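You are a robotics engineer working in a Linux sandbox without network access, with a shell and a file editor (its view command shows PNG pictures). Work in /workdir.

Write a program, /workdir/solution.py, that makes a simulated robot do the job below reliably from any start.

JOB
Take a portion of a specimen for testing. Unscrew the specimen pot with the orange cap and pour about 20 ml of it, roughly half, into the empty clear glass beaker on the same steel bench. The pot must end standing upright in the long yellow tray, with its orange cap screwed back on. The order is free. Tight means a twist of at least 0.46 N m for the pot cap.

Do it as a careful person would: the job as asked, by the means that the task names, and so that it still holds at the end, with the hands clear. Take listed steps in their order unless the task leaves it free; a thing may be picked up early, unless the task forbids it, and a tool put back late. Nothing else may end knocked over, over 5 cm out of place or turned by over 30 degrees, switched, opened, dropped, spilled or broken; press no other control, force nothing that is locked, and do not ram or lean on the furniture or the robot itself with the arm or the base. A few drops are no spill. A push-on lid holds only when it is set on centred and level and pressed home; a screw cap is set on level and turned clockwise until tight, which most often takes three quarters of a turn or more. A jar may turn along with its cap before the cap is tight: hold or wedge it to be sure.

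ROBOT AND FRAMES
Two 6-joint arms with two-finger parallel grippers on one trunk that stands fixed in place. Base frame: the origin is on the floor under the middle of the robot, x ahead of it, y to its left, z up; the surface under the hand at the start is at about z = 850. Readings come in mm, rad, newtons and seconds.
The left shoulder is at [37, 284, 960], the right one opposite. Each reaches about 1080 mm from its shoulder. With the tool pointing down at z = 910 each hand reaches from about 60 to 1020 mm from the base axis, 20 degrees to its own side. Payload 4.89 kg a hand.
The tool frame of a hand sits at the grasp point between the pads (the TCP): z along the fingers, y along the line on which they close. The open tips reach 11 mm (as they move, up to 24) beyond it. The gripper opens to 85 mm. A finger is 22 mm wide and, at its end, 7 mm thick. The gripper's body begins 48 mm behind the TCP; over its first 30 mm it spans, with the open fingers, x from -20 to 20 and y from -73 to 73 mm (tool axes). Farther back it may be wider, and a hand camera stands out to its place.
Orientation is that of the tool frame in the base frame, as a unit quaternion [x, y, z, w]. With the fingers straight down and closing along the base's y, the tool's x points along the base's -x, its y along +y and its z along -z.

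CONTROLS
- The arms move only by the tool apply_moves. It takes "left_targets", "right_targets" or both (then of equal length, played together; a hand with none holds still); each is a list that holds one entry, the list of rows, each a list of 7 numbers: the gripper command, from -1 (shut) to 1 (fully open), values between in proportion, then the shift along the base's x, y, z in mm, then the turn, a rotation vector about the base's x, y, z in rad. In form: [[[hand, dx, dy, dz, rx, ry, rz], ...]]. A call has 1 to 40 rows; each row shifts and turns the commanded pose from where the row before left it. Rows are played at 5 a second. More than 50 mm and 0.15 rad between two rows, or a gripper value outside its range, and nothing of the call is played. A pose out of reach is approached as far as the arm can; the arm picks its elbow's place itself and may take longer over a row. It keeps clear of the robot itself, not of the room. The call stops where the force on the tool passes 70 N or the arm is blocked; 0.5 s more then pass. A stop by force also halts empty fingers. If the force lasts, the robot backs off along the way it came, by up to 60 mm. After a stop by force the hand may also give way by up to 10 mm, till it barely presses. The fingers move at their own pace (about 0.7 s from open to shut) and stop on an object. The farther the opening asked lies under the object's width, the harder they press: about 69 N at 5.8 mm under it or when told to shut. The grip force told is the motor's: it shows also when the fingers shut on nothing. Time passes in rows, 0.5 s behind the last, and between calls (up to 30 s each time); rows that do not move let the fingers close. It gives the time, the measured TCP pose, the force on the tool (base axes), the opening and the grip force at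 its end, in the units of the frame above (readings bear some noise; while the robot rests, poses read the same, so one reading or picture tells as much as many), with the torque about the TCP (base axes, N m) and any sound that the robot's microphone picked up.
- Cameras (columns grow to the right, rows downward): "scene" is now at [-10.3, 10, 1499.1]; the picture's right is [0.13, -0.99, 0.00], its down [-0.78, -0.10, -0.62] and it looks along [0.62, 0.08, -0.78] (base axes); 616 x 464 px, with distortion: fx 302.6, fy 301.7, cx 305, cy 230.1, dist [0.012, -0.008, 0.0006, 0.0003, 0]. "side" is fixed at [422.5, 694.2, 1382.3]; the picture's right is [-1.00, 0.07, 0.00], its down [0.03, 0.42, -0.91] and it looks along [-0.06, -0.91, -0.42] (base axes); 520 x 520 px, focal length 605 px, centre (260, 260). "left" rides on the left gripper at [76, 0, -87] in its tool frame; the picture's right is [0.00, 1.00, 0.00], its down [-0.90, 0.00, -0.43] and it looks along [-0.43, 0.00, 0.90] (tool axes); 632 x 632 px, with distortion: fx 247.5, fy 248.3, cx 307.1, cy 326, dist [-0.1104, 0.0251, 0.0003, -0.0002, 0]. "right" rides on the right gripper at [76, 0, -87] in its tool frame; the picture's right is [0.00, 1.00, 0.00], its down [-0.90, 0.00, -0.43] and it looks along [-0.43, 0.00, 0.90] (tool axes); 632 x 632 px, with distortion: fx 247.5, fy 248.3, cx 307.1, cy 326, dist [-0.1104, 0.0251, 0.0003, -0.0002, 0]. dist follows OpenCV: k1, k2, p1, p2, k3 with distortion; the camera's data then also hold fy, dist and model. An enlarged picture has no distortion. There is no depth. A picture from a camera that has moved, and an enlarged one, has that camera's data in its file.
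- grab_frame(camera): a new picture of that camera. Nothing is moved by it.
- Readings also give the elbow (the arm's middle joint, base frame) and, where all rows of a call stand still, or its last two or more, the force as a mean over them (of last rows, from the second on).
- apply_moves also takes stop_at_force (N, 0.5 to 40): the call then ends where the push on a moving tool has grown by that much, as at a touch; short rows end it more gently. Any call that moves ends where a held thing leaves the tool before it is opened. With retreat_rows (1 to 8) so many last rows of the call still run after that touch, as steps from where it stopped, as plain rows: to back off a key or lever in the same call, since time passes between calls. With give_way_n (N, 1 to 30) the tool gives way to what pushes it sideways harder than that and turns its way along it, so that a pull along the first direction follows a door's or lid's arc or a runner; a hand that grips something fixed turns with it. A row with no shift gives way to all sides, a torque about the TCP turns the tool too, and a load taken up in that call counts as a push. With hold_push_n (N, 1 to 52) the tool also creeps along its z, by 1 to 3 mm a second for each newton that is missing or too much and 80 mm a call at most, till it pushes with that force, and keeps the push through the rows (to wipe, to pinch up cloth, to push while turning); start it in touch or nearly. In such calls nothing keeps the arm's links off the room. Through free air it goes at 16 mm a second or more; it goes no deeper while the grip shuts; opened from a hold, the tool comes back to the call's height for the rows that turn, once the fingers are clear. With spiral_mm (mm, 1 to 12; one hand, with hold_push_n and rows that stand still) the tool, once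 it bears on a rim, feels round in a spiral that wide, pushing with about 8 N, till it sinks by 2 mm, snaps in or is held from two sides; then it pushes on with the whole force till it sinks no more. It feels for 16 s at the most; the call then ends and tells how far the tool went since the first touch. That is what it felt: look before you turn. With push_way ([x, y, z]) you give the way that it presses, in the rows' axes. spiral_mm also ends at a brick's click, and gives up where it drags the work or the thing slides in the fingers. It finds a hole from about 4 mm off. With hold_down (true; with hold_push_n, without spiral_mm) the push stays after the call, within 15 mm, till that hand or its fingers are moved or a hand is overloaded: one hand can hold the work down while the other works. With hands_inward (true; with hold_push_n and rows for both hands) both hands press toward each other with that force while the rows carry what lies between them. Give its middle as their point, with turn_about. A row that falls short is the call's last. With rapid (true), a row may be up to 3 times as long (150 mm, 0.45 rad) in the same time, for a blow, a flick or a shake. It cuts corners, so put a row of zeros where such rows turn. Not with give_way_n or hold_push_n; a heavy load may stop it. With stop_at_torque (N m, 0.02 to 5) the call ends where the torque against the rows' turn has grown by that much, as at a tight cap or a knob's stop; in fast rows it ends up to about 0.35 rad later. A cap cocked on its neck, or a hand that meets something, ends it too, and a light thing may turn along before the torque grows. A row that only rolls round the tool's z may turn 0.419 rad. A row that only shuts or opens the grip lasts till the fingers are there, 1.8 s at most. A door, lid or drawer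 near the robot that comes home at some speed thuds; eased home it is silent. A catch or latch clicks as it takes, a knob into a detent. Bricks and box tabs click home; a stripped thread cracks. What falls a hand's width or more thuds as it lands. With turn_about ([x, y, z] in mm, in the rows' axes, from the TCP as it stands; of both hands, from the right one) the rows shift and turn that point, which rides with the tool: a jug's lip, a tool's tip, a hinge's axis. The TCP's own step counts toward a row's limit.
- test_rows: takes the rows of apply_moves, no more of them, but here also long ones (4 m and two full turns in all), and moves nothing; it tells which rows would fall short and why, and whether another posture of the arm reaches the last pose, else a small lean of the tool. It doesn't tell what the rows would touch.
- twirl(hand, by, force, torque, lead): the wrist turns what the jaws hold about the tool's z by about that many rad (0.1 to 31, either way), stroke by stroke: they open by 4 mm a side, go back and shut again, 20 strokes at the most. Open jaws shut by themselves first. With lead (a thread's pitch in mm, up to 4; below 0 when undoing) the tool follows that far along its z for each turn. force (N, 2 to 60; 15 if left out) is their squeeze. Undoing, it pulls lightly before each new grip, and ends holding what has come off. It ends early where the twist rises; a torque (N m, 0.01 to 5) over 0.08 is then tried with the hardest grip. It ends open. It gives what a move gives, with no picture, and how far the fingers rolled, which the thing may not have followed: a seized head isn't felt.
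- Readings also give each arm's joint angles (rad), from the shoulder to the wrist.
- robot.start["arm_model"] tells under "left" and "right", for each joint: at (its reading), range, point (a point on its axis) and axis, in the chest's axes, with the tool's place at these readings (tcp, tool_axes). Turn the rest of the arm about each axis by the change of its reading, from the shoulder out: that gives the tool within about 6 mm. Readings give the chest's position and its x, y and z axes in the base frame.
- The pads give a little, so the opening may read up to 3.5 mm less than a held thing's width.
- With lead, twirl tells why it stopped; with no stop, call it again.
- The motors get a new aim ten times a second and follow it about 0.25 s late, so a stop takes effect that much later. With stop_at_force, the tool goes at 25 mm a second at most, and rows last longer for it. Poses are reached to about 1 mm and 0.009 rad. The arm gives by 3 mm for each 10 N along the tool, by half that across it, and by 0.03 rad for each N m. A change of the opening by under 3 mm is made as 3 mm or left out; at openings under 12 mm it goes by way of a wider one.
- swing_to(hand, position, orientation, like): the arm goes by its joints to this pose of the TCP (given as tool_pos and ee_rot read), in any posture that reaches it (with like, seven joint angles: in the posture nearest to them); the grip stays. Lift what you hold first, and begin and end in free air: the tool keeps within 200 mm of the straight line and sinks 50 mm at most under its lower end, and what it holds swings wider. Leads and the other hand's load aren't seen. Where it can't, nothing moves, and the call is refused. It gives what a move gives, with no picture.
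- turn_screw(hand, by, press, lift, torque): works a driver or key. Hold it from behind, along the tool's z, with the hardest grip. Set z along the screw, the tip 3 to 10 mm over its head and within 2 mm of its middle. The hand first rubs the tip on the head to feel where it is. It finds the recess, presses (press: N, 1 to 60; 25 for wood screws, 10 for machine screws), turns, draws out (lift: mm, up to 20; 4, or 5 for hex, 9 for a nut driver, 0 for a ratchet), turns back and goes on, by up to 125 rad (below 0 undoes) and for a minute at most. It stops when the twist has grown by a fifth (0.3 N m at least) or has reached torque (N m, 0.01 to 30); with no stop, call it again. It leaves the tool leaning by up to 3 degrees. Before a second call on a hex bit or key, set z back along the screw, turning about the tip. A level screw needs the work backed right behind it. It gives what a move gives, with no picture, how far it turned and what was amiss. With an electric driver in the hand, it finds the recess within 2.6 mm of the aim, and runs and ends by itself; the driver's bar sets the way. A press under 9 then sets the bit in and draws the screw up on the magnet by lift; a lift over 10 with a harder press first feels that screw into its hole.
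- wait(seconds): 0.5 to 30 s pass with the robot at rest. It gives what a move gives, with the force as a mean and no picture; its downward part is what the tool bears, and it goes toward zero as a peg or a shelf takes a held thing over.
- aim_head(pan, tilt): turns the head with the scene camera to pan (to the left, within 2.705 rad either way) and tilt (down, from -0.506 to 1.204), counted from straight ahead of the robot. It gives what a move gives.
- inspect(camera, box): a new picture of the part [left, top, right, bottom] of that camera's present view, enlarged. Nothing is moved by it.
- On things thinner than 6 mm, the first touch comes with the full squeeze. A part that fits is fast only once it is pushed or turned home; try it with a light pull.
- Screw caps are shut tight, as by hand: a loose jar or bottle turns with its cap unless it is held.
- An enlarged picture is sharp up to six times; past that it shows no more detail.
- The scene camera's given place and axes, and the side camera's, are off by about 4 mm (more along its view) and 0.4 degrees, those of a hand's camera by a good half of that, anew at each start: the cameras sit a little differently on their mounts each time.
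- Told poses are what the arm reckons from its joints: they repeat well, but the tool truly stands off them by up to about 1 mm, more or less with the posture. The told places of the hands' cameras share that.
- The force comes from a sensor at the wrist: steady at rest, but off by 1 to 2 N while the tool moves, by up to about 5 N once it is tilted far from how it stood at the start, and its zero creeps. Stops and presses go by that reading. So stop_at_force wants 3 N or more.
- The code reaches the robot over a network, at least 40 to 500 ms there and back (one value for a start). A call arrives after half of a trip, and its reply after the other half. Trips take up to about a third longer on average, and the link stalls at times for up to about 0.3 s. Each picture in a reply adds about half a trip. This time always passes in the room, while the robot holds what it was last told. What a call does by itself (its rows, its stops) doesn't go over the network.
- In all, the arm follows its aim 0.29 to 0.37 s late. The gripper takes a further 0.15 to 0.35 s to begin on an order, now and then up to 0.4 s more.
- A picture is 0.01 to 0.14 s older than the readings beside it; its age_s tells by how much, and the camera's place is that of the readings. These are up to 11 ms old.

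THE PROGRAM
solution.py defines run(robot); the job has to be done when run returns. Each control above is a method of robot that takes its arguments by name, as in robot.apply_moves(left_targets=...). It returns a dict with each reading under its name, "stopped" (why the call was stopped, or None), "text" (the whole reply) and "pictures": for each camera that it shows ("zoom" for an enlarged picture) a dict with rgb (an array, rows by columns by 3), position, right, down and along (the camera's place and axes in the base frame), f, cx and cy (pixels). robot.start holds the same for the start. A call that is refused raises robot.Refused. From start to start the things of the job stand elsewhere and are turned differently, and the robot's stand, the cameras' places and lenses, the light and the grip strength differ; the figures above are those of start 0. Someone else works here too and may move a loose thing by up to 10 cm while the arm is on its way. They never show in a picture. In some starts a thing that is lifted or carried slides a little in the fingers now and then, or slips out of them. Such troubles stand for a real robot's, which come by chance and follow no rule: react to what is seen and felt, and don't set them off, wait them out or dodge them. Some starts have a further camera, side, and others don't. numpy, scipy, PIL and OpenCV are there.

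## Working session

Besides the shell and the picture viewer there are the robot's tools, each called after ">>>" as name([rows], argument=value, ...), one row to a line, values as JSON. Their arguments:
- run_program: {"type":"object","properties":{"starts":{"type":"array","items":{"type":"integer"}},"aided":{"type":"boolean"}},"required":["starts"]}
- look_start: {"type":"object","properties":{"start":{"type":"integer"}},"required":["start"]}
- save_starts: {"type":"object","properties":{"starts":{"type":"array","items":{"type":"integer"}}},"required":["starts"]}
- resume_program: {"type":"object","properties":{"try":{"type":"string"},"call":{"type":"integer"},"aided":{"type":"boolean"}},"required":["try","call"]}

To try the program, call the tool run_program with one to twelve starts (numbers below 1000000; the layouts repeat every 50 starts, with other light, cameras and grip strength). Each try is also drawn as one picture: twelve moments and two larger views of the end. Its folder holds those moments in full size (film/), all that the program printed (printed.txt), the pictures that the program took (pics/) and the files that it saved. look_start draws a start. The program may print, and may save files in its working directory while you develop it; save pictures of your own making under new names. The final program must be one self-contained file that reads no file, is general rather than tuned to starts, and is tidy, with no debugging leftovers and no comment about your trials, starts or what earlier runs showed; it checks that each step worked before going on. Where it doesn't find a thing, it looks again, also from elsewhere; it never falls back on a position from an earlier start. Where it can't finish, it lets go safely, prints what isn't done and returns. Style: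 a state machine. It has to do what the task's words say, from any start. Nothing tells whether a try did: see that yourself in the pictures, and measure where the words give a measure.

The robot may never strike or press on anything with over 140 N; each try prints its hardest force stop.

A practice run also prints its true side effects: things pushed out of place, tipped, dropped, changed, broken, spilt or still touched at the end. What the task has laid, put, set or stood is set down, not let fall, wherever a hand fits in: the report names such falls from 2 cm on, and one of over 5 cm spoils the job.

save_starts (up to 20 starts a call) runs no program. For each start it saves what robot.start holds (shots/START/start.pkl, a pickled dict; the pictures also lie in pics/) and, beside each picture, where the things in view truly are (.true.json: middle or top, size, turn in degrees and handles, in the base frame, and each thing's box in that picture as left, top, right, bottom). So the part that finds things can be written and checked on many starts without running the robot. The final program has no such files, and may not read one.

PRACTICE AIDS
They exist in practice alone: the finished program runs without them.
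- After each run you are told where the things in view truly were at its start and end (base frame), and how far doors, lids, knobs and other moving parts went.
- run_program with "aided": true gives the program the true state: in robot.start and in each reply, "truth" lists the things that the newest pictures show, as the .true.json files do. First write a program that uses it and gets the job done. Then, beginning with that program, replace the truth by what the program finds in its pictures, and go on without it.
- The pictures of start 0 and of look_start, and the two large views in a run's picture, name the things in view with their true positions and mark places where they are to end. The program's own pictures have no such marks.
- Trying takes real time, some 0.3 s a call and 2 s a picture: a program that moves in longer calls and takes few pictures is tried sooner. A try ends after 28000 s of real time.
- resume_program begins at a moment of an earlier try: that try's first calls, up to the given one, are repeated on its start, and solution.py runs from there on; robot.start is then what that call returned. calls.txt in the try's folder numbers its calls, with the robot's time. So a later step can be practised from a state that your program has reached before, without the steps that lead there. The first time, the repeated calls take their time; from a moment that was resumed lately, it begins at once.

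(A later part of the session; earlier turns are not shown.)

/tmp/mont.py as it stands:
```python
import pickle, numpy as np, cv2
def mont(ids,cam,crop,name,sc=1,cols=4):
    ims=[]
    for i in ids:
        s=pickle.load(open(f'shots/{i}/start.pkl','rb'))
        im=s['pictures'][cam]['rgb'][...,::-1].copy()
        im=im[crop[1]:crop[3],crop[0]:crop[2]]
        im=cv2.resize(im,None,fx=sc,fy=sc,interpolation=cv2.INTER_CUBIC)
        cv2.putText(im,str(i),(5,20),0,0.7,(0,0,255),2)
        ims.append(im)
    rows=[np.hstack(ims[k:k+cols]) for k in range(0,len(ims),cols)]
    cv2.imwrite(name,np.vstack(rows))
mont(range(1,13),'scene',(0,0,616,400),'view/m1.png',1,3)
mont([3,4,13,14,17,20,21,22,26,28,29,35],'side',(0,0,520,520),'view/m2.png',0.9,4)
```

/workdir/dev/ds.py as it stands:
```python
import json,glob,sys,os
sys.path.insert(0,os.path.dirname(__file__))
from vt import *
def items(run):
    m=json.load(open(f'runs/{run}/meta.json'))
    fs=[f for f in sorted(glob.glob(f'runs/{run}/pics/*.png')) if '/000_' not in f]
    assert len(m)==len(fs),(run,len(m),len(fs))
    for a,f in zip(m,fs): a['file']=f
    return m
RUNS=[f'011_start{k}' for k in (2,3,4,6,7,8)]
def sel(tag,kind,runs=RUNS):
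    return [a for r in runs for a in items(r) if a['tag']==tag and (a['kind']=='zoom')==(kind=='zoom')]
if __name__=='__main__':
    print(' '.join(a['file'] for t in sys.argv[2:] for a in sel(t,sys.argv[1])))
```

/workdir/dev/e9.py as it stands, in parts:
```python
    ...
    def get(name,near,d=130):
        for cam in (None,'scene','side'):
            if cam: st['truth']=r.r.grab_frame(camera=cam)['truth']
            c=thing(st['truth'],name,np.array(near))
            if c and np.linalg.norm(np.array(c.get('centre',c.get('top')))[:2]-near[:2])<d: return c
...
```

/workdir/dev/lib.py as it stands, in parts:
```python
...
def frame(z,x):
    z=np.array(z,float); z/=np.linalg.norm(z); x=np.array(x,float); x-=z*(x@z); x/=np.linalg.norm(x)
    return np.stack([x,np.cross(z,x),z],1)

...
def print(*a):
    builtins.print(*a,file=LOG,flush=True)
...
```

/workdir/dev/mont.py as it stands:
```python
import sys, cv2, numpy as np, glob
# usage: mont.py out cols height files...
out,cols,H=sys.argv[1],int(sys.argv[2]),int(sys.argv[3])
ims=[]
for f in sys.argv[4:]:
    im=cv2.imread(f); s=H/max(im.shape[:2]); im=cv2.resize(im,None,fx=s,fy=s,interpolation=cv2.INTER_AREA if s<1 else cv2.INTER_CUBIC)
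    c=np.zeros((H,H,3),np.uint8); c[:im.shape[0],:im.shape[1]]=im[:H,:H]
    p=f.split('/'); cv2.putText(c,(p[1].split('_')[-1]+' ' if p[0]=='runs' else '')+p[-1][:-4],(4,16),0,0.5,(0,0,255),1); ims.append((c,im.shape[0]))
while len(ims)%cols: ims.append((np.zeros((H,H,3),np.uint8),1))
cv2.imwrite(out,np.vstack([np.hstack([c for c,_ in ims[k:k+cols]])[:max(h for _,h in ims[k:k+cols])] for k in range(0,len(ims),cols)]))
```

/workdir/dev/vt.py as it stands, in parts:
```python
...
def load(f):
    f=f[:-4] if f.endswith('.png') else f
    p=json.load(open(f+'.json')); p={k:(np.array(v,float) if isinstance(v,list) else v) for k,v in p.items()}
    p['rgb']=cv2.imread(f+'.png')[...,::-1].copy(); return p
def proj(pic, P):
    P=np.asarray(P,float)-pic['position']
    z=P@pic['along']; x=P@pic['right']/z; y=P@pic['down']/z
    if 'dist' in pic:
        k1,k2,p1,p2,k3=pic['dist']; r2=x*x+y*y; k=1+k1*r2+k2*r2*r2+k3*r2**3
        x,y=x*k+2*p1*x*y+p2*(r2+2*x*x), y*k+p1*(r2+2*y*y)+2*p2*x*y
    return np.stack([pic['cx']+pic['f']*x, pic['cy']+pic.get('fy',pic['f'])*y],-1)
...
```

```bash
cd /workdir; for k in 10 11 12 13 14 15 16 17 18 19 20 21; do echo == $k; grep -E "variant|IN |AT |^pot|LOST|lost|touch" runs/012_start$k/log.txt | grep -vE "start AT|grip IN|hold IN" | cut -c1-130; done; tail -5 runs/012_start15/log.txt; cat runs/012_start15/calls.txt | tail -12 | cut -c1-200
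sed -i "s/^RUNS=.*/R11=[f'011_start{k}' for k in (2,3,4,6,7,8)]\nR12=[f'012_start{k}' for k in range(10,22)]\nRUNS=R12/" dev/ds.py; python3 dev/mont.py view/a.png 4 470 $(python3 dev/ds.py zoom after)
```

```text
== 10
holder left [445.  50. 884.] [ 295. -276.  897.] variant 3
78.2 back IN left spec [-5.2, -0.0, -2.0] tilt 38 (hand 38.3) yaw -138 33.1 56.8
touch [0.2 0.5 5.9]  spec[389, 1, 1173] y-132 t1 z[1139, 1207] pot [391, 1, 1214] y-178 t1 z[1207, 1220]
115.2 release IN right pot  [-0.4, 0.4, 12.2] tilt 1 (hand 0.5) yaw -83 40.9 57.2
== 11
holder right [445.  50. 884.] [328.  -2. 897.] variant 0
touch [0.  0.2 6.1]  spec[389, -1, 1173] y-16 t0 z[1139, 1207] pot [390, 0, 1213] y-57 t0 z[1207, 1220]
== 12
holder left [445. 100. 884.] [ 362. -269.  897.] variant 2
57.6 unscrew IN left spec [-5.1, 0.8, -2.1] tilt 0 (hand 0.4) yaw -131 33.1 57.0
57.6 unscrew IN right pot  [-0.4, 0.8, 11.7] tilt 0 (hand 0.4) yaw -129 41.3 55.9
72.4 tobeaker IN left spec [-4.6, -0.1, -6.0] tilt 20 (hand 25.1) yaw -129 32.9 57.4
98.0 back IN left spec [-5.4, -0.5, -8.0] tilt 7 (hand 0.2) yaw -130 32.9 56.4
104.4 recap IN right pot  [0.5, 1.0, 9.7] tilt 0 (hand 0.3) yaw 178 40.8 55.2
touch [0.5 0.1 4.2]  spec[389, 1, 1172] y-130 t1 z[1138, 1207] pot [390, 0, 1213] y179 t0 z[1206, 1219]
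143.3 gauge IN right pot  [-0.5, -0.9, 10.1] tilt 1 (hand 0.4) yaw -171 40.8 56.8
== 13
holder left [395. 100. 884.] [ 422. -276.  897.] variant 2
54.2 opencap IN right pot  [1.0, -0.3, 11.0] tilt 0 (hand 0.2) yaw -150 41.2 57.2
touch [-0.2 -0.2  8.4]  spec[390, 3, 1173] y-132 t0 z[1139, 1207] pot [390, 0, 1216] y-177 t0 z[1210, 1223]
138.9 release IN right pot  [-1.1, -0.4, 11.4] tilt 0 (hand 0.6) yaw -81 40.9 57.2
== 14
holder left [445. 100. 884.] [299. -90. 897.] variant 3
51.6 opencap IN right pot  [0.3, -0.9, 11.8] tilt 0 (hand 0.2) yaw -150 41.3 55.0
86.6 back IN left spec [-5.1, -0.8, -3.9] tilt 2 (hand 0.1) yaw -131 32.8 54.5
touch [-0.2 -0.3  5.9]  spec[389, 0, 1173] y-130 t0 z[1139, 1207] pot [389, 1, 1213] y-177 t0 z[1206, 1220]
138.6 release IN right pot  [-1.4, 0.1, 11.6] tilt 0 (hand 0.4) yaw -82 40.8 53.6
148.5 gauge IN right pot  [0.6, 0.5, 11.7] tilt 1 (hand 0.1) yaw 100 40.8 53.7
== 15
holder left [445. 150. 884.] [ 417. -213.  897.] variant 1
LOST lift 11.9 ['chest axes: [[1.0, 0.0, 0.0], [0.0, 1.0, 0.0], [0.0, 0.0, 1.0]]', 'head pan, tilt: [0.002, 0.901]']
lost left t 11.9 p [419.8, 260.4, 1229.4] q [-0.001, 1.0, 0.0, 0.001] F [-0.4, 0.7, -0.4] T [-0.1, -0.05, 0.01] op 85.1 0.0 j [0.0
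lost right t 11.9 p [444.9, 149.3, 1160.6] q [-0.002, 1.0, 0.001, 0.0] F [-0.1, 0.0, 0.4] T [0.0, -0.01, 0.01] op 0.0 48.6 j [0.78
== 16
holder left [495.  50. 884.] [ 489. -312.  897.] variant 1
52.2 unscrew IN right pot  [1.2, -0.3, 11.2] tilt 0 (hand 0.2) yaw -127 41.1 67.7
86.7 back IN left spec [-5.2, -0.3, -2.7] tilt 1 (hand 0.5) yaw -157 34.1 68.8
touch [-0.7 -0.5  5.9]  spec[389, 2, 1173] y-157 t1 z[1139, 1207] pot [390, 0, 1214] y-178 t0 z[1207, 1220]
122.5 release IN right pot  [-1.7, -0.2, 10.9] tilt 0 (hand 0.6) yaw -89 41.1 67.7
== 17
holder right [445. 150. 884.] [386.  57. 897.] variant 2
54.5 unscrew IN left pot  [1.4, -0.3, 11.7] tilt 0 (hand 0.2) yaw -58 41.2 69.0
62.4 tobeaker IN right spec [-4.4, -0.2, -2.0] tilt 25 (hand 25.0) yaw -32 32.9 70.9
touch [ 0.  -0.3 -1.2]  spec[390, -1, 1173] y-14 t0 z[1138, 1207] pot [390, -1, 1206] y-57 t0 z[1200, 1213]
104.2 screw IN right spec [-5.7, 0.5, -0.9] tilt 1 (hand 0.2) yaw -16 32.9 70.7
111.5 release IN left pot  [-0.8, -0.2, 11.8] tilt 1 (hand 0.5) yaw 38 41.6 69.0
== 18
holder right [445. 100. 884.] [308.   7. 897.] variant 0
50.5 unscrew IN right spec [-4.4, 0.2, -2.6] tilt 0 (hand 0.0) yaw -13 32.8 66.5
99.9 seat IN right spec [-5.4, 0.5, -4.2] tilt 2 (hand 0.2) yaw -14 32.8 66.4
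touch [ 0.2 -0.1  9.4]  spec[388, -2, 1174] y-14 t2 z[1139, 1209] pot [390, -1, 1216] y-57 t0 z[1209, 1223]
== 19
holder left [445. 100. 884.] [311. -80. 897.] variant 3
102.1 back IN left spec [-4.8, -0.4, -1.2] tilt 0 (hand 0.4) yaw -131 32.8 56.6
touch [ 0.  -0.2 -0.5]  spec[390, 0, 1173] y-131 t0 z[1139, 1207] pot [390, 0, 1207] y-178 t0 z[1200, 1213]
== 20
holder left [495. 100. 884.] [ 511. -201.  897.] variant 3
58.5 capaway IN right pot  [-0.0, -1.0, 11.5] tilt 0 (hand 0.5) yaw -178 41.2 55.7
touch [ 0.   0.3 -0.5]  spec[390, 1, 1174] y-132 t0 z[1140, 1208] pot [390, 1, 1207] y-177 t0 z[1201, 1214]
== 21
holder right [445. 100. 884.] [356. 102. 897.] variant 0
95.0 recap IN left pot  [0.5, 0.3, 10.9] tilt 0 (hand 0.1) yaw -58 41.2 73.5
touch [-0.3  0.3 -2. ]  spec[390, 1, 1172] y-14 t0 z[1138, 1206] pot [390, 1, 1206] y-58 t0 z[1199, 1212]
lost left t 11.9 p [419.8, 260.4, 1229.4] q [-0.001, 1.0, 0.0, 0.001] F [-0.4, 0.7, -0.4] T [-0.1, -0.05, 0.01] op 85.1 0.0 j [0.07, -0.26, 0.0, 1.571, 1.312, 1.571, 0.072] None
lost right t 11.9 p [444.9, 149.3, 1160.6] q [-0.002, 1.0, 0.001, 0.0] F [-0.1, 0.0, 0.4] T [0.0, -0.01, 0.01] op 0.0 48.6 j [0.78, 0.454, 0.0, 0.962, 1.417, 1.569, 0.775] None
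 spec[445, 150, 884] y90 t0 z[850, 918] pot [445, 150, 915] y90 t0 z[908, 921]
 spec[445, 150, 884] y90 t0 z[850, 918] pot [445, 150, 915] y90 t0 z[908, 921]
 spec[445, 150, 884] y90 t0 z[850, 918] pot [445, 150, 915] y90 t0 z[908, 921]
10 7.0 s grab_frame
11 7.1 s inspect
12 8.0 s apply_moves
13 8.9 s apply_moves
14 10.6 s apply_moves
15 10.7 s grab_frame
16 10.8 s inspect
17 11.9 s apply_moves
18 14.5 s wait
19 14.6 s grab_frame
20 14.7 s grab_frame
21 14.8 s grab_frame
```

View /workdir/view/a.png

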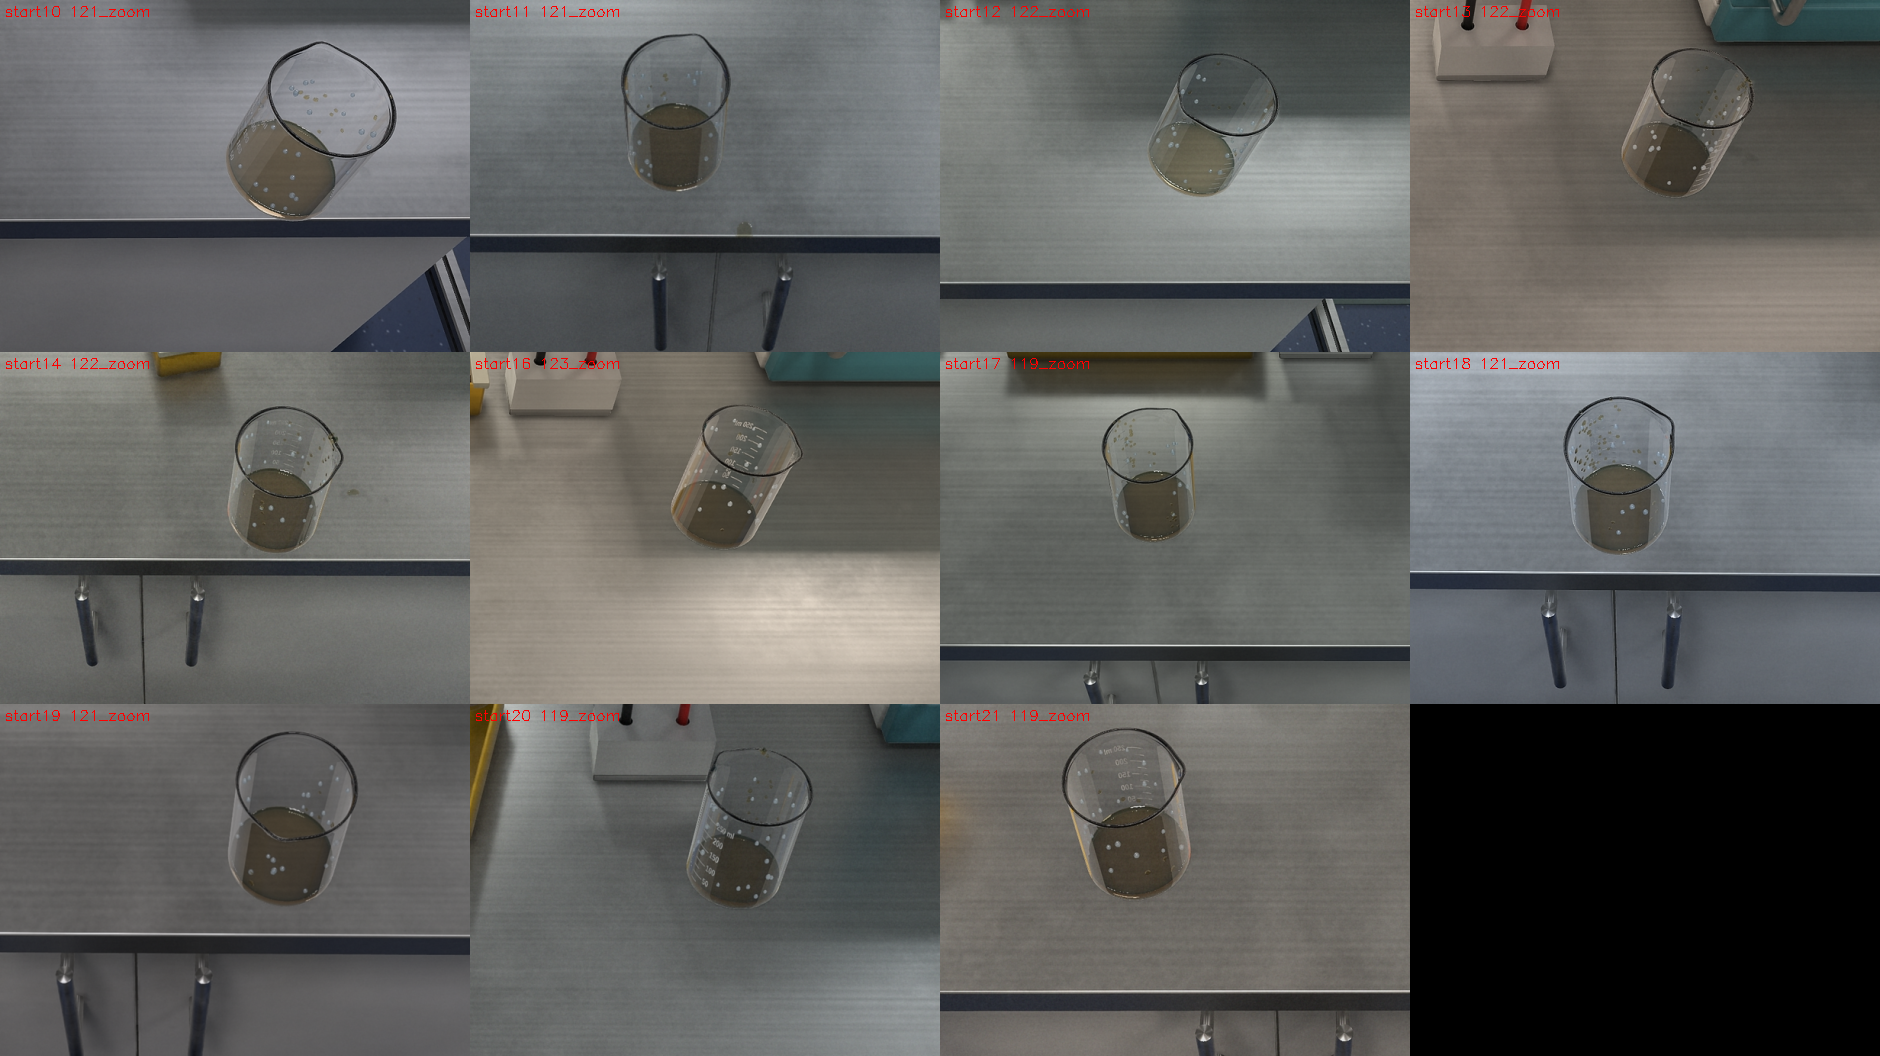

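```bash
cd /workdir
cat > dev/c1.py <<'E'
import sys; sys.path.insert(0,'dev')
from ds import *
def hsv(rgb):
    return cv2.cvtColor(rgb.astype(np.float32)/255,cv2.COLOR_RGB2HSV)
import collections
out=collections.defaultdict(list)
for n in range(40):
    f=glob.glob(f'shots/{n}/pics/*scene.png')[0]; p=load(f); t=json.load(open(f[:-4]+'.true.json')); t=t['things'] if isinstance(t,dict) else t
    h=hsv(p['rgb'])
    pots=sorted([x for x in t if x['name']=='pot cap'],key=lambda x:x['centre'][1])
    for k,x in enumerate(pots):
        u,v=proj(p,np.array(x['centre'])+[0,0,6]); out['cap%d'%k].append(np.median(h[int(v)-2:int(v)+3,int(u)-2:int(u)+3].reshape(-1,3),0))
    for x in t:
        if x['name']=='tube cap':
            u,v=proj(p,np.array(x['centre'])+[0,0,4]); out['tube'].append(h[int(v),int(u)])
        if x['name']=='drip tray':
            u,v=proj(p,np.array(x['top'])+[0,0,25]); out['tray'].append(np.median(h[int(v)-4:int(v)+5,int(u)-4:int(u)+5].reshape(-1,3),0))
for k,v in out.items():
    v=np.array(v); print(k,len(v)); print(np.round(np.percentile(v,[0,5,25,50,75,95,100],axis=0).T,2))
E
python3 dev/c1.py; python3 dev/mont.py view/a.png 4 470 $(python3 dev/ds.py full tray)
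```

```text
cap0 40
[[17.14 18.39 19.4  20.24 21.43 46.21 57.2 ]
 [ 0.54  0.6   0.65  0.69  0.71  0.75  0.76]
 [ 0.77  0.82  0.9   0.94  0.98  1.    1.  ]]
cap1 36
[[43.07 43.73 45.3  46.26 48.75 51.41 57.72]
 [ 0.55  0.62  0.7   0.74  0.79  0.83  0.84]
 [ 0.8   0.81  0.91  0.95  0.98  1.    1.  ]]
tray 40
[[37.39 37.71 41.02 42.07 43.25 44.32 45.92]
 [ 0.54  0.64  0.74  0.79  0.85  0.89  0.92]
 [ 0.31  0.37  0.42  0.47  0.51  0.59  0.66]]
tube 125
[[0.0000e+00 1.4300e+00 4.3740e+01 1.3385e+02 1.4432e+02 3.5742e+02
  3.5948e+02]
 [2.0000e-02 1.4000e-01 3.8000e-01 5.2000e-01 6.3000e-01 7.8000e-01
  8.6000e-01]
 [2.1000e-01 2.7000e-01 3.9000e-01 4.9000e-01 5.8000e-01 7.4000e-01
  9.4000e-01]]
```

View /workdir/view/a.png

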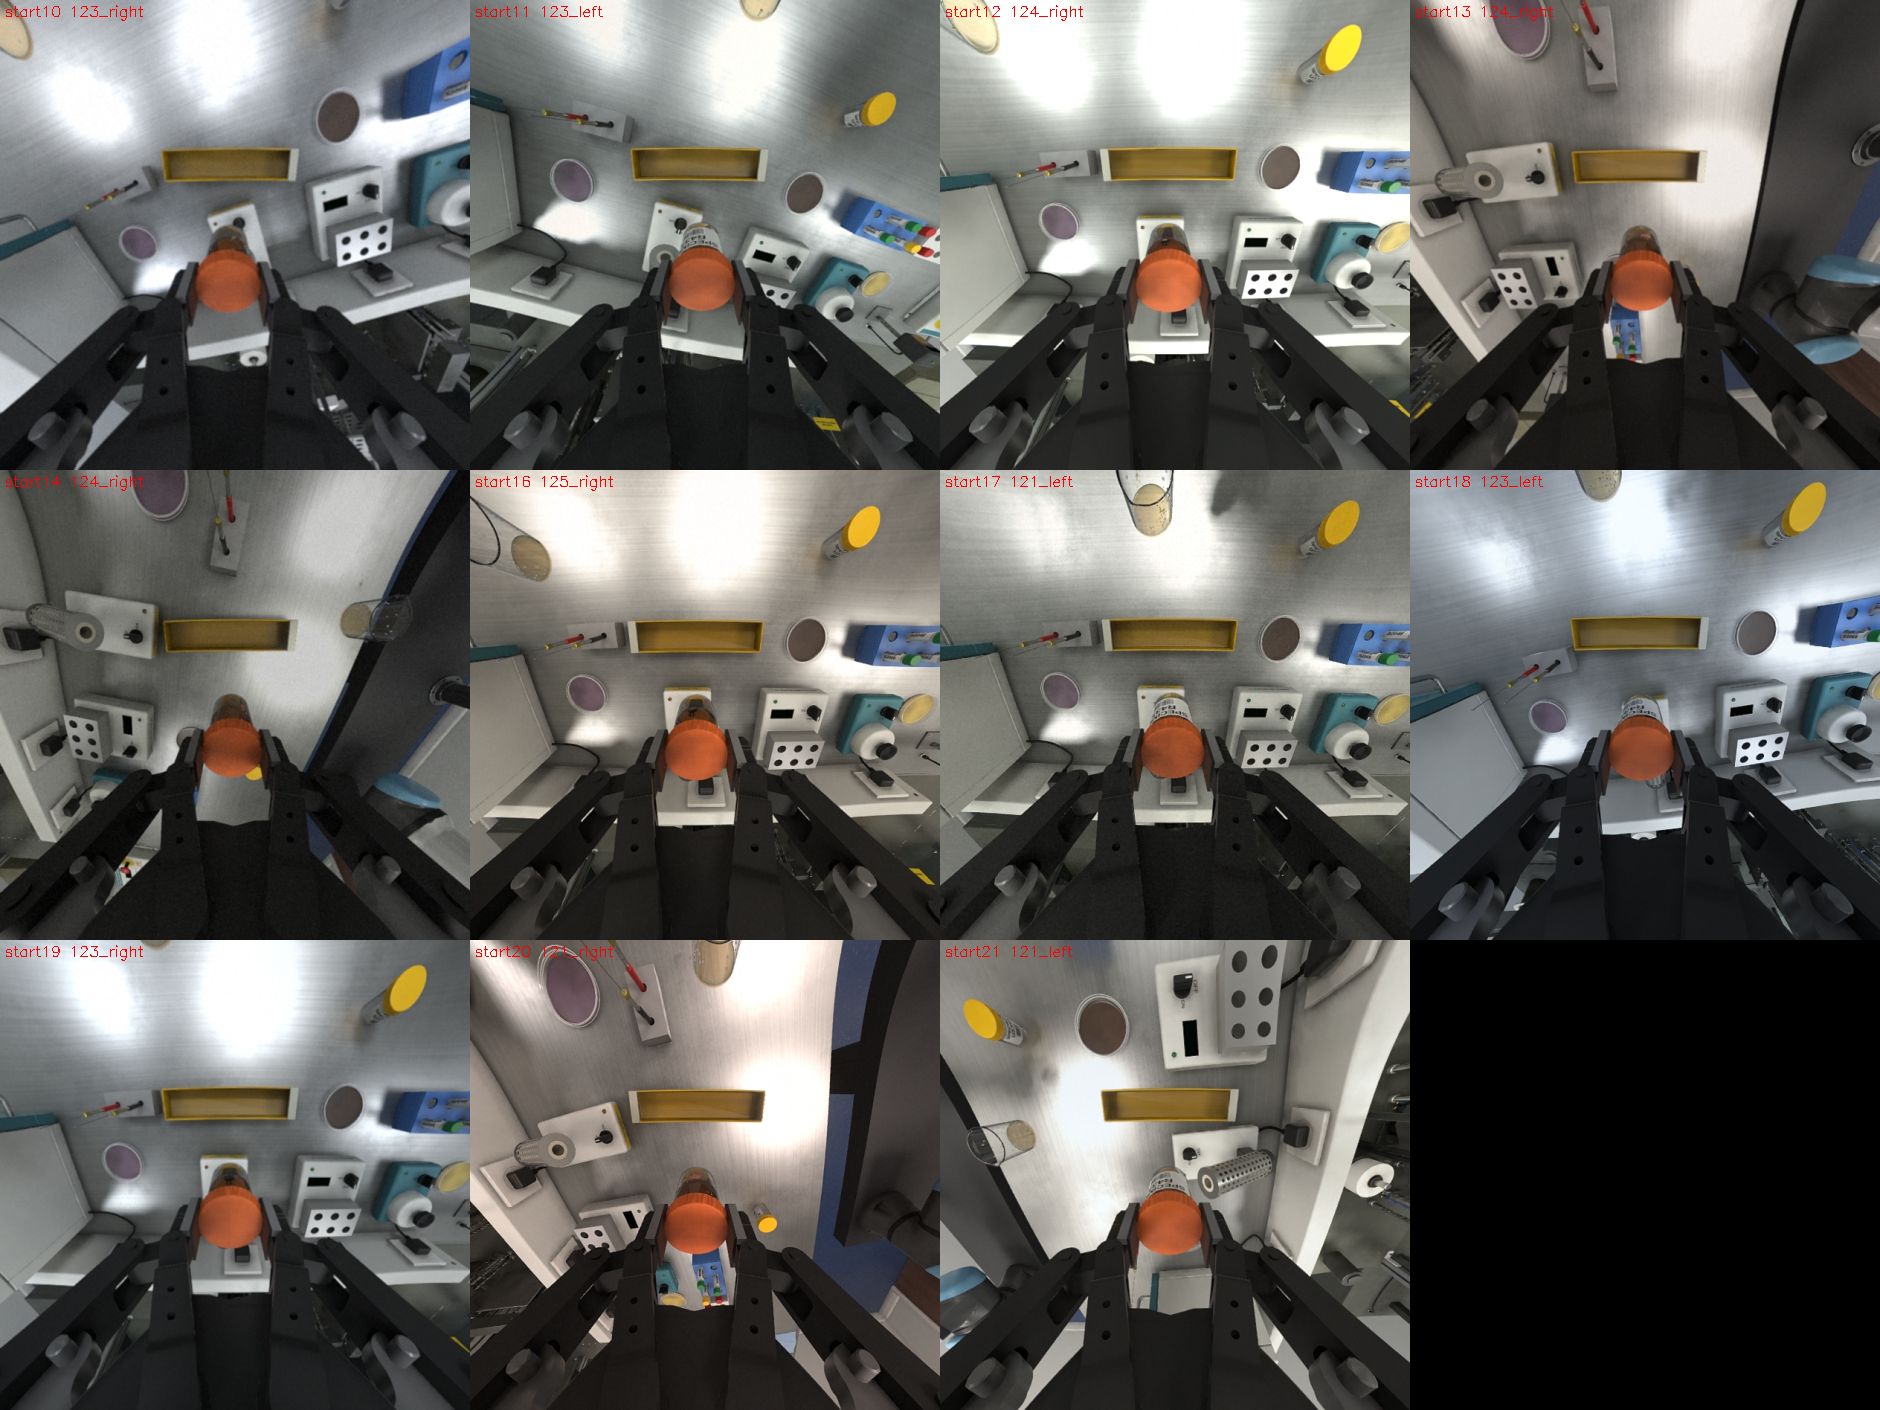

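```bash
cd /workdir && cat > dev/vision.py <<'E'
import cv2
import numpy as np
from scipy.optimize import least_squares, minimize
from scipy.spatial.transform import Rotation

# Sizes of the things (mm). Heights on the pot count from its foot.
BENCH_Z = 850.0
POT_HEIGHT, POT_RADIUS, POT_FLOOR = 68.0, 17.6, 3.4
CAP_MIDDLE = 64.5
CAP_PROFILE = ((-6.5, 20.9), (5.0, 20.9), (6.5, 19.8))  # (height from its middle, radius)
LABEL_LOW, LABEL_HIGH = 14.0, 50.0
BEAKER_RIM_Z, BEAKER_RADIUS = BENCH_Z + 95.0, 35.5
TRAY_LENGTH, TRAY_WIDTH, TRAY_HEIGHT, TRAY_FLOOR = 243.0, 56.0, 42.0, 4.0

UP = np.array([0.0, 0.0, 1.0])


def heading(yaw):
    """Level unit vectors for one or many yaw angles."""
    return np.stack([np.cos(yaw), np.sin(yaw), np.zeros_like(yaw)], -1)


def turn(vector):
    return Rotation.from_rotvec(vector).as_matrix()


def wrap(angle, period=2 * np.pi):
    return (angle + period / 2) % period - period / 2


class View:
    """A picture with its camera's geometry in the base frame."""

    def __init__(self, picture, error=0.0):
        self.rgb = np.asarray(picture["rgb"], np.float32)
        self.origin = np.asarray(picture["position"], float) - error
        self.axes = np.array([picture["right"], picture["down"], picture["along"]], float).T
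        self.focal = np.array([picture["f"], picture.get("fy") or picture["f"]], float)
        self.centre = np.array([picture["cx"], picture["cy"]], float)
        dist = picture.get("dist")
        self.dist = np.zeros(5) if dist is None else np.asarray(dist, float)

    def project(self, points):
        local = (np.asarray(points, float) - self.origin) @ self.axes
        flat = np.clip(local[..., :2] / np.maximum(local[..., 2:], 1e-3), -9, 9)
        x, y = flat[..., 0], flat[..., 1]
        k1, k2, p1, p2, k3 = self.dist
        r2 = x * x + y * y
        gain = 1 + r2 * (k1 + r2 * (k2 + r2 * k3))
        bent = np.stack([x * gain + 2 * p1 * x * y + p2 * (r2 + 2 * x * x),
                         y * gain + 2 * p2 * x * y + p1 * (r2 + 2 * y * y)], -1)
        return np.where(r2[..., None] < 4, bent, flat) * self.focal + self.centre

    def on_plane(self, pixels, height):
        """Where the rays through the pixels meet a level plane."""
        flat = ((np.asarray(pixels, float) - self.centre) / self.focal).reshape(-1, 1, 2)
        flat = cv2.undistortPoints(flat, np.eye(3), self.dist).reshape(-1, 2)
        rays = np.c_[flat, np.ones(len(flat))] @ self.axes.T
        return self.origin + rays * (height - self.origin[2]) / np.minimum(rays[:, 2:], -1e-3)

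    def sample(self, image, points, outside=None):
        """The image's values at a two-dimensional array of points in space."""
        return sample(image, self.project(points), outside)

    def scale(self, point):
        """Pixels per millimetre at a point."""
        return self.focal[0] / max((point - self.origin) @ self.axes[:, 2], 1.0)


def sample(image, pixels, outside=None):
    border = dict(borderMode=cv2.BORDER_REPLICATE) if outside is None else dict(borderValue=(outside,) * 3)
    return cv2.remap(image, pixels.astype(np.float32), None, cv2.INTER_LINEAR, **border)


def blur(image, sigma):
    return cv2.GaussianBlur(image, (0, 0), sigma)


def colour_mask(view, hues, saturation, value):
    hue, sat, val = cv2.split(cv2.cvtColor(blur(view.rgb, 0.7) / 255, cv2.COLOR_RGB2HSV))
    return ((hue > hues[0]) & (hue < hues[1]) & (sat > saturation) & (val > value)).astype(np.uint8)


def hull_area(pixels):
    return cv2.contourArea(cv2.convexHull(pixels.reshape(-1, 2).astype(np.float32)))


# ---------------------------------------------------------------- the cap

def cap_points(centre, axes):
    around = heading(np.linspace(0, 2 * np.pi, 180, endpoint=False))
    return centre + np.concatenate([r * around + z * UP for z, r in CAP_PROFILE]) @ axes.T


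def find_cap(view, height):
    """The middle of the orange cap, known to be at that height, or None."""
    mask = colour_mask(view, (9, 29), 0.45, 0.5)
    count, _, stats, middles = cv2.connectedComponentsWithStats(mask)
    best, best_misfit = None, np.log(2.0)
    for blob in range(1, count):
        centre = view.on_plane(middles[blob], height)[0]
        area = stats[blob, cv2.CC_STAT_AREA]
        if area > 30 and np.linalg.norm(centre[:2]) < 1000:
            misfit = abs(np.log(area / (hull_area(view.project(cap_points(centre, np.eye(3)))) + 1)))
            if misfit < best_misfit:
                best, best_misfit = centre, misfit
    return best


def fit_cap(view, centre, axes=np.eye(3), may_lean=False):
    """Fits the cap's outline, from a guess. Gives (middle, axes), or None if it isn't there."""
    redness = blur(view.rgb[..., 0] - view.rgb[..., 1], 1.2)
    normals = heading(np.linspace(0, 2 * np.pi, 120, endpoint=False))[:, :2]
    scale = view.scale(centre)

    def pose(x):
        return centre + x[:3], axes @ turn([x[3] / 30, x[4] / 30, 0]) if may_lean else axes

    def outline(x):
        pixels = view.project(cap_points(*pose(x)))
        return pixels[np.argmax(normals @ pixels.T, 1)]

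    x = np.zeros(5)
    for reach in (7.0, 4.0, 2.0, 1.0, 1.0):
        steps = np.linspace(-reach, reach, 81) * scale
        start = outline(x)
        profile = sample(redness, start[:, None] + steps[:, None] * normals[:, None])
        fall = (profile[:, :-6] - profile[:, 6:]) * (profile[:, :-6] > 0.5 * np.median(profile[:, 0]))
        edge = np.sum(start * normals, 1) + steps[3 + np.argmax(fall, 1)]
        clear = fall.max(1) > 0.3 * np.median(fall.max(1))

        def misfit(y):
            return np.r_[((np.sum(outline(y) * normals, 1) - edge) / scale)[clear], 0.01 * y]

        x = least_squares(misfit, x, loss="cauchy", f_scale=reach / 8, diff_step=None, max_nfev=15).x
    agree = np.sum(np.abs(misfit(x)[:-5]) < 0.4) / len(normals)
    inside = view.sample(redness, cap_points(*pose(x))[None] * 0.7 + 0.3 * pose(x)[0])
    fit_cap.info = (agree, np.median(inside))
    return pose(x) if agree > 0.55 and np.median(inside) > 45 else None
E
cat > dev/t_cap.py <<'E'
import sys,time; sys.path.insert(0,'dev')
from ds import *
import vision as V
from scipy.spatial.transform import Rotation as Rot
np.set_printoptions(precision=1,suppress=True)
for r in (R11+R12)[int(sys.argv[1]):int(sys.argv[2])]:
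    print(r)
    for a in items(r):
        if a['kind']!='zoom' or a['tag'] not in('above','grip','incap','opencap','capref','capback','tray2'): continue
        v=V.View(load(a['file'])); h=a['cam']; p=np.array(a['read'][h+'_tool_pos']); Rm=Rot.from_quat(a['read'][h+'_ee_rot']).as_matrix()
        c=min([np.array(t['centre']) for t in a['truth'] if t['name']=='pot cap'],key=lambda c:np.linalg.norm(c-p))
        t0=time.time(); o=V.fit_cap(v,c+[2,-2,1],may_lean=True); t1=time.time()-t0; i=V.fit_cap.info; o2=V.fit_cap(v,c+[2,-2,1])
        if o is None or o2 is None: print('  ',a['tag'],'FAIL',i); continue
        print('  %-8s'%a['tag'],'tool',Rm.T@(o[0]-p),'lean',np.degrees(Rm.T@o[1][:,2])[:2],'| fixed',Rm.T@(o2[0]-p),'err',Rm.T@(o2[0]-c),'%.2f %d %.2fs'%(*i,t1))
E
python3 dev/t_cap.py 0 6
```

```text
011_start2
  above    tool [ -4.2  -0.4 118.9] lean [2.2 0.3] | fixed [ -4.3  -0.4 118.7] err [-4.8 -0.3  3.1] 1.00 110 0.05s
  above    tool [-4.9  0.  52.7] lean [ 1.7 -0.4] | fixed [-4.8  0.  52.3] err [-4.3 -0.3  2.7] 1.00 121 0.03s
  grip     tool [-3.9  0.2 13.8] lean [0.4 0. ] | fixed [-3.9  0.2 13.7] err [-3.9  0.1  3.1] 0.78 106 0.05s
  incap    tool [-3.9 -0.8 13.3] lean [-0.1  0. ] | fixed [-3.9 -0.7 13.3] err [-5.1  0.3  2.8] 0.73 104 0.05s
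  opencap  tool [-5.1 -0.9 13.7] lean [0.8 0.1] | fixed [-5.  -0.9 13.5] err [-4.4  0.6  2.1] 0.99 91 0.05s
  opencap  tool [-4.1  0.3 13.9] lean [ 0.6 -0. ] | fixed [-3.9  0.3 13.6] err [-4.4 -1.1  2.1] 1.00 94 0.04s
  capref   tool [-4.3 -0.2 13.6] lean [-0.1  0.2] | fixed [-4.3 -0.2 13.6] err [-4.8 -0.5  2.2] 0.75 99 0.04s
  capback  tool [-3.8 -0.  13.9] lean [0.2 0.1] | fixed [-3.8  0.  13.9] err [-3.9 -0.5  2.9] 0.72 95 0.05s
  tray2    tool [-5.4 -0.1 14.4] lean [-0.2  0.1] | fixed [-5.4 -0.1 14.4] err [-4.1  0.4  3.3] 0.78 106 0.04s
011_start3
  above    tool [  0.7   3.2 117.8] lean [ 0.1 -0.8] | fixed [  0.8   3.3 117.7] err [0.4 2.3 2.5] 1.00 118 0.05s
  above    tool [ 0.4  2.2 52.2] lean [ 1.  -0.2] | fixed [ 0.5  2.2 51.9] err [0.8 2.2 1.9] 1.00 112 0.04s
  grip     tool [ 1.5  2.4 12.4] lean [ 0.1 -0.1] | fixed [ 1.6  2.4 12.4] err [1.2 2.5 2.2] 0.76 83 0.05s
  incap    tool [ 0.6  2.9 11.7] lean [-0.1 -0.1] | fixed [ 0.6  2.9 11.7] err [0.8 2.6 1.3] 0.72 86 0.04s
  opencap  tool [ 0.9  2.1 12.3] lean [0.5 0.1] | fixed [ 1.   2.1 12.1] err [1.3 2.5 1.7] 1.00 93 0.04s
  opencap  tool [ 0.1  2.2 12.5] lean [1.2 0.7] | fixed [ 0.3  2.2 12.2] err [0.  2.  1.7] 1.00 97 0.03s
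  capref   tool [ 0.1  2.2 12.3] lean [-0.2  0.3] | fixed [ 0.1  2.2 12.4] err [0.6 2.1 1.7] 0.74 98 0.03s
  capback  tool [ 0.1  2.  12.3] lean [-0.4  0.5] | fixed [-0.1  1.9 12.6] err [-0.2  1.5  1.6] 0.74 96 0.03s
  tray2    tool [ 0.4  2.6 13.1] lean [ 0.2 -0.3] | fixed [ 0.5  2.6 13.1] err [1.  2.1 1.5] 0.77 65 0.04s
011_start4
  above    tool [  3.   -0.6 114.6] lean [-0.7  0.2] | fixed [  3.1  -0.6 114.6] err [ 3.   0.2 -0.2] 1.00 111 0.05s
  above    tool [ 3.3 -0.1 50.5] lean [ 1.2 -0.1] | fixed [ 3.4 -0.1 50.2] err [ 2.9  0.3 -0.6] 1.00 127 0.04s
  grip     tool [ 2.3  0.5 10.4] lean [-0.  0.] | fixed [ 2.3  0.5 10.3] err [ 3.2  0.6 -0.2] 0.74 95 0.05s
  incap    tool [ 2.2 -0.4 10. ] lean [-0.1  0.3] | fixed [ 2.2 -0.5 10.1] err [ 2.8 -0.5 -1.3] 0.75 105 0.04s
  opencap  tool [ 3.2  0.1 11. ] lean [-0.2  0.5] | fixed [ 3.2  0.  11.1] err [ 3.3  0.7 -0.7] 0.91 118 0.04s
  opencap  tool [ 2.1  0.3 10.4] lean [ 0.2 -0.8] | fixed [ 2.1  0.3 10.4] err [ 2.  -0.5 -1.1] 0.82 107 0.04s
  capref   tool [ 1.9  0.3 10.4] lean [-0. -0.] | fixed [ 1.9  0.3 10.4] err [ 2.6  0.1 -1.2] 0.70 110 0.04s
  capback  tool [ 2.   0.4 10.4] lean [-0.1 -0.1] | fixed [ 1.9  0.4 10.4] err [ 2.5  0.7 -0.7] 0.71 119 0.03s
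  tray2    tool [ 2.4  0.3 11.7] lean [1.1 1.1] | fixed [ 2.6  0.3 11.4] err [ 2.9  0.5 -0.9] 0.74 87 0.05s
011_start6
  above    tool [  0.4  -0.1 114.6] lean [-0.3 -0.5] | fixed [  0.4  -0.1 114.6] err [-0.1 -0.2 -0.7] 1.00 121 0.04s
  above    tool [ 0.1  0.4 49.3] lean [ 0.7 -0.3] | fixed [ 0.1  0.4 49.2] err [ 0.5 -0.2 -1.2] 1.00 108 0.03s
  grip     tool [ 0.7 -0.1  9.7] lean [ 0.1 -0.3] | fixed [ 0.7 -0.1  9.6] err [ 0.9  0.3 -1.1] 0.73 92 0.04s
  incap    tool [ 2.1 -1.2  9.1] lean [-0.2 -0.1] | fixed [ 2.  -1.2  9.3] err [ 2.1 -1.3 -1.7] 0.70 89 0.04s
  opencap  tool [ 1.  -0.8  9.5] lean [0.4 0. ] | fixed [ 1.  -0.7  9.5] err [ 1.  -0.9 -1.6] 0.97 85 0.04s
  opencap  tool [2.4 0.2 9.7] lean [1.3 0.1] | fixed [2.7 0.2 9.3] err [ 2.8  0.4 -1.7] 1.00 81 0.04s
  capref   tool [ 3.3 -0.2  9.2] lean [-0.   0.1] | fixed [ 3.2 -0.2  9.4] err [ 2.8 -0.5 -1.3] 0.73 90 0.04s
  capback  tool [2.9 0.2 9.4] lean [0.1 0. ] | fixed [2.8 0.2 9.5] err [ 3.5  0.  -1.7] 0.71 88 0.04s
  tray2    tool [ 1.9 -1.2 10. ] lean [ 0.6 -0.8] | fixed [ 2.  -1.1  9.8] err [ 2.3 -0.8 -0.9] 0.77 75 0.05s
011_start7
  above    tool [  2.4   0.4 113.9] lean [0.  0.3] | fixed [  2.4   0.4 114. ] err [ 2.3  0.6 -1.3] 0.99 106 0.04s
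  above    tool [ 1.6  1.3 48.3] lean [ 1.2 -0.1] | fixed [ 1.7  1.3 48. ] err [ 2.1  0.8 -1.9] 1.00 101 0.04s
  grip     tool [2.  0.5 8.9] lean [-0.6  0.6] | fixed [1.9 0.5 9.1] err [ 2.   0.2 -1.6] 0.75 88 0.04s
  incap    tool [ 2.  -0.5  8.7] lean [-0.3  0.3] | fixed [ 2.  -0.5  8.8] err [ 0.6 -0.6 -2.3] 0.70 83 0.05s
  opencap  tool [ 2.8 -0.8  9.7] lean [0. 0.] | fixed [ 2.9 -0.8  9.6] err [ 1.1  0.6 -1.9] 1.00 87 0.04s
  opencap  tool [0.6 0.2 9.9] lean [-0.2  0.3] | fixed [0.7 0.2 9.8] err [ 2.2 -1.1 -1.9] 1.00 81 0.04s
  capref   tool [ 0.  -0.8  7.9] lean [-0.9  0.1] | fixed [-0.2 -0.9  8.3] err [ 2.1 -0.9 -2. ] 0.70 83 0.04s
  capback  tool [ 0.2 -0.5  8. ] lean [-0.7  0.2] | fixed [ 0.  -0.5  8.3] err [ 1.7 -0.8 -1.7] 0.68 88 0.04s
  tray2    tool [1.5 0.4 8.6] lean [-0.5 -0.4] | fixed [1.4 0.4 8.9] err [ 1.9  0.8 -1.9] 0.73 80 0.04s
011_start8
  above    tool [ -2.8  -0.6 119.1] lean [ 0.2 -0. ] | fixed [ -2.8  -0.6 119.1] err [-2.5 -1.3  3.6] 1.00 103 0.03s
  above    tool [-2.6 -1.8 53.4] lean [ 1.2 -0.3] | fixed [-2.5 -1.7 53.1] err [-2.7 -1.3  3.4] 1.00 96 0.04s
  grip     tool [-2.4 -1.2 13.8] lean [ 0.  -0.1] | fixed [-2.4 -1.2 13.8] err [-2.8 -1.1  3.6] 0.71 91 0.04s
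  incap    tool [-2.5 -2.3 13.5] lean [-0.3 -0.4] | fixed [-2.6 -2.3 13.6] err [-1.9 -3.2  2.9] 0.69 88 0.04s
  opencap  tool [-2.8 -1.4 14.2] lean [ 0.4 -0.1] | fixed [-2.7 -1.4 14. ] err [-2.2 -2.3  3.5] 0.97 89 0.04s
  opencap  tool [-0.1 -1.7 13.9] lean [ 0.6 -0.1] | fixed [ 0.  -1.7 13.8] err [-1.2 -1.5  3.2] 1.00 89 0.04s
  capref   tool [-0.7 -2.3 13.7] lean [-0.3  0.2] | fixed [-0.8 -2.3 13.9] err [-0.1 -1.8  2.5] 0.73 86 0.04s
  capback  tool [-0.4 -2.  14. ] lean [-0.2  0.1] | fixed [-0.5 -2.  14.2] err [-0.7 -2.2  3.3] 0.74 85 0.05s
  tray2    tool [-2.5 -1.  14.5] lean [0.2 0.6] | fixed [-2.4 -1.  14.4] err [-2.5 -1.8  3.2] 0.77 84 0.04s
```

```bash
cd /workdir && cat runs/011_start2/pics/018_right.json; echo; cat runs/011_start2/pics/019_zoom.json; echo; cat runs/011_start2/pics/003_zoom.json; echo;  cat runs/011_start2/pics/002_scene.json; echo; python3 - <<'E'
import pickle,numpy as np
from scipy.spatial.transform import Rotation as Rot
np.set_printoptions(precision=4,suppress=True)
for n in (0,2,3,8):
    s=pickle.load(open(f'shots/{n}/start.pkl','rb'))
    for h in('left','right'):
        p=s['pictures'][h]; Rm=Rot.from_quat(s[h+'_ee_rot']).as_matrix()
        print(n,h,Rm.T@(np.array(p['position'])-s[h+'_tool_pos']),Rm.T@p['along'],Rm.T@p['right'],p['f'],p['cx'],p['cy'],p['rgb'].shape,s[h+'_tool_pos'])
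print({k:(v if k!='rgb' else v.dtype) for k,v in p.items()}); print(s.keys())
E
```

```text
{"position": [419.3, 100.4, 1012.7], "right": [-0.0, 1.0, -0.0007], "down": [0.9024, 0.0002, 0.4308], "along": [0.4308, -0.0007, -0.9024], "f": 247.5, "cx": 307.1, "cy": 326.0, "fy": 248.3, "dist": [-0.1104, 0.0251, 0.0003, -0.0002, 0], "model": "radial", "age_s": 0.124}
{"position": [419.3, 100.4, 1012.7], "right": [-0.0, 1.0, -0.0007], "down": [0.9024, 0.0002, 0.4308], "along": [0.4308, -0.0007, -0.9024], "f": 1077.6, "cx": 321.0, "cy": 71.9, "age_s": 0.114}
{"position": [-9.8, -0.0, 1498.9], "right": [-0.001, -1.0, 0.0], "down": [-0.7842, 0.0008, -0.6206], "along": [0.6206, -0.0006, -0.7842], "f": 396.0, "cx": 294.3, "cy": 220.6, "age_s": 0.137}
{"position": [-9.8, -0.0, 1498.9], "right": [-0.001, -1.0, 0.0], "down": [-0.7842, 0.0008, -0.6206], "along": [0.6206, -0.0006, -0.7842], "f": 257.1, "cx": 305.0, "cy": 230.1, "fy": 256.3, "dist": [0.012, -0.008, 0.0006, 0.0003, 0], "model": "radial", "age_s": 0.112}
0 left [ 75.4   0.5 -86.7] [-0.4327  0.0007  0.9015] [-0.0002  1.     -0.0008] 247.5 307.1 326.0 (632, 632, 3) [520.5, 206.9, 1180.8]
0 right [ 76.025   -0.6    -87.5522] [-0.4312  0.001   0.9023] [-0.0008  1.     -0.0013] 247.5 307.1 326.0 (632, 632, 3) [512.1, -227.1, 1225.2]
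2 left [ 75.8008  -0.3484 -87.2   ] [-0.4305 -0.0017  0.9026] [-0.0023  1.      0.0008] 247.5 307.1 326.0 (632, 632, 3) [497.1, 260.1, 1239.4]
2 right [ 75.2994   0.3506 -87.4   ] [-0.4308 -0.0016  0.9025] [-0.0022  1.      0.0007] 247.5 307.1 326.0 (632, 632, 3) [452.1, -141.4, 1191.6]
3 left [ 75.6748  -0.0977 -86.8488] [-0.4317 -0.0001  0.902 ] [-0.002   1.     -0.0008] 247.5 307.1 326.0 (632, 632, 3) [440.2, 176.8, 1227.7]
3 right [ 76.2002  -0.0476 -87.3   ] [-0.4308  0.      0.9025] [-0.0012  1.     -0.0006] 247.5 307.1 326.0 (632, 632, 3) [440.8, -174.9, 1249.9]
8 left [ 75.8008  -0.3484 -86.8   ] [-0.4304 -0.0018  0.9027] [-0.0002  1.      0.0018] 247.5 307.1 326.0 (632, 632, 3) [558.3, 346.6, 1186.1]
8 right [ 75.625    0.7    -87.5514] [-0.4295 -0.0005  0.9031] [0.0007 1.     0.0009] 247.5 307.1 326.0 (632, 632, 3) [451.7, -147.2, 1236.0]
{'position': array([ 375.9, -146.5, 1323.4]), 'right': array([-0.0007,  1.    , -0.0009]), 'down': array([0.9022, 0.001 , 0.4313]), 'along': array([ 0.4313, -0.0005, -0.9022]), 'f': 247.5, 'cx': 307.1, 'cy': 326.0, 'fy': 248.3, 'dist': array([-0.1104,  0.0251,  0.0003, -0.0002,  0.    ]), 'model': 'radial', 'age_s': 0.038, 'rgb': dtype('uint8')}
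dict_keys(['stopped', 'text', 'time', 'left_tool_pos', 'left_ee_rot', 'left_force', 'left_torque', 'left_opening', 'left_grasp_force', 'left_joint angles', 'left_elbow', 'right_tool_pos', 'right_ee_rot', 'right_force', 'right_torque', 'right_opening', 'right_grasp_force', 'right_joint angles', 'right_elbow', 'chest position', 'chest axes', 'head pan, tilt', 'pictures', 'arm_model'])
```

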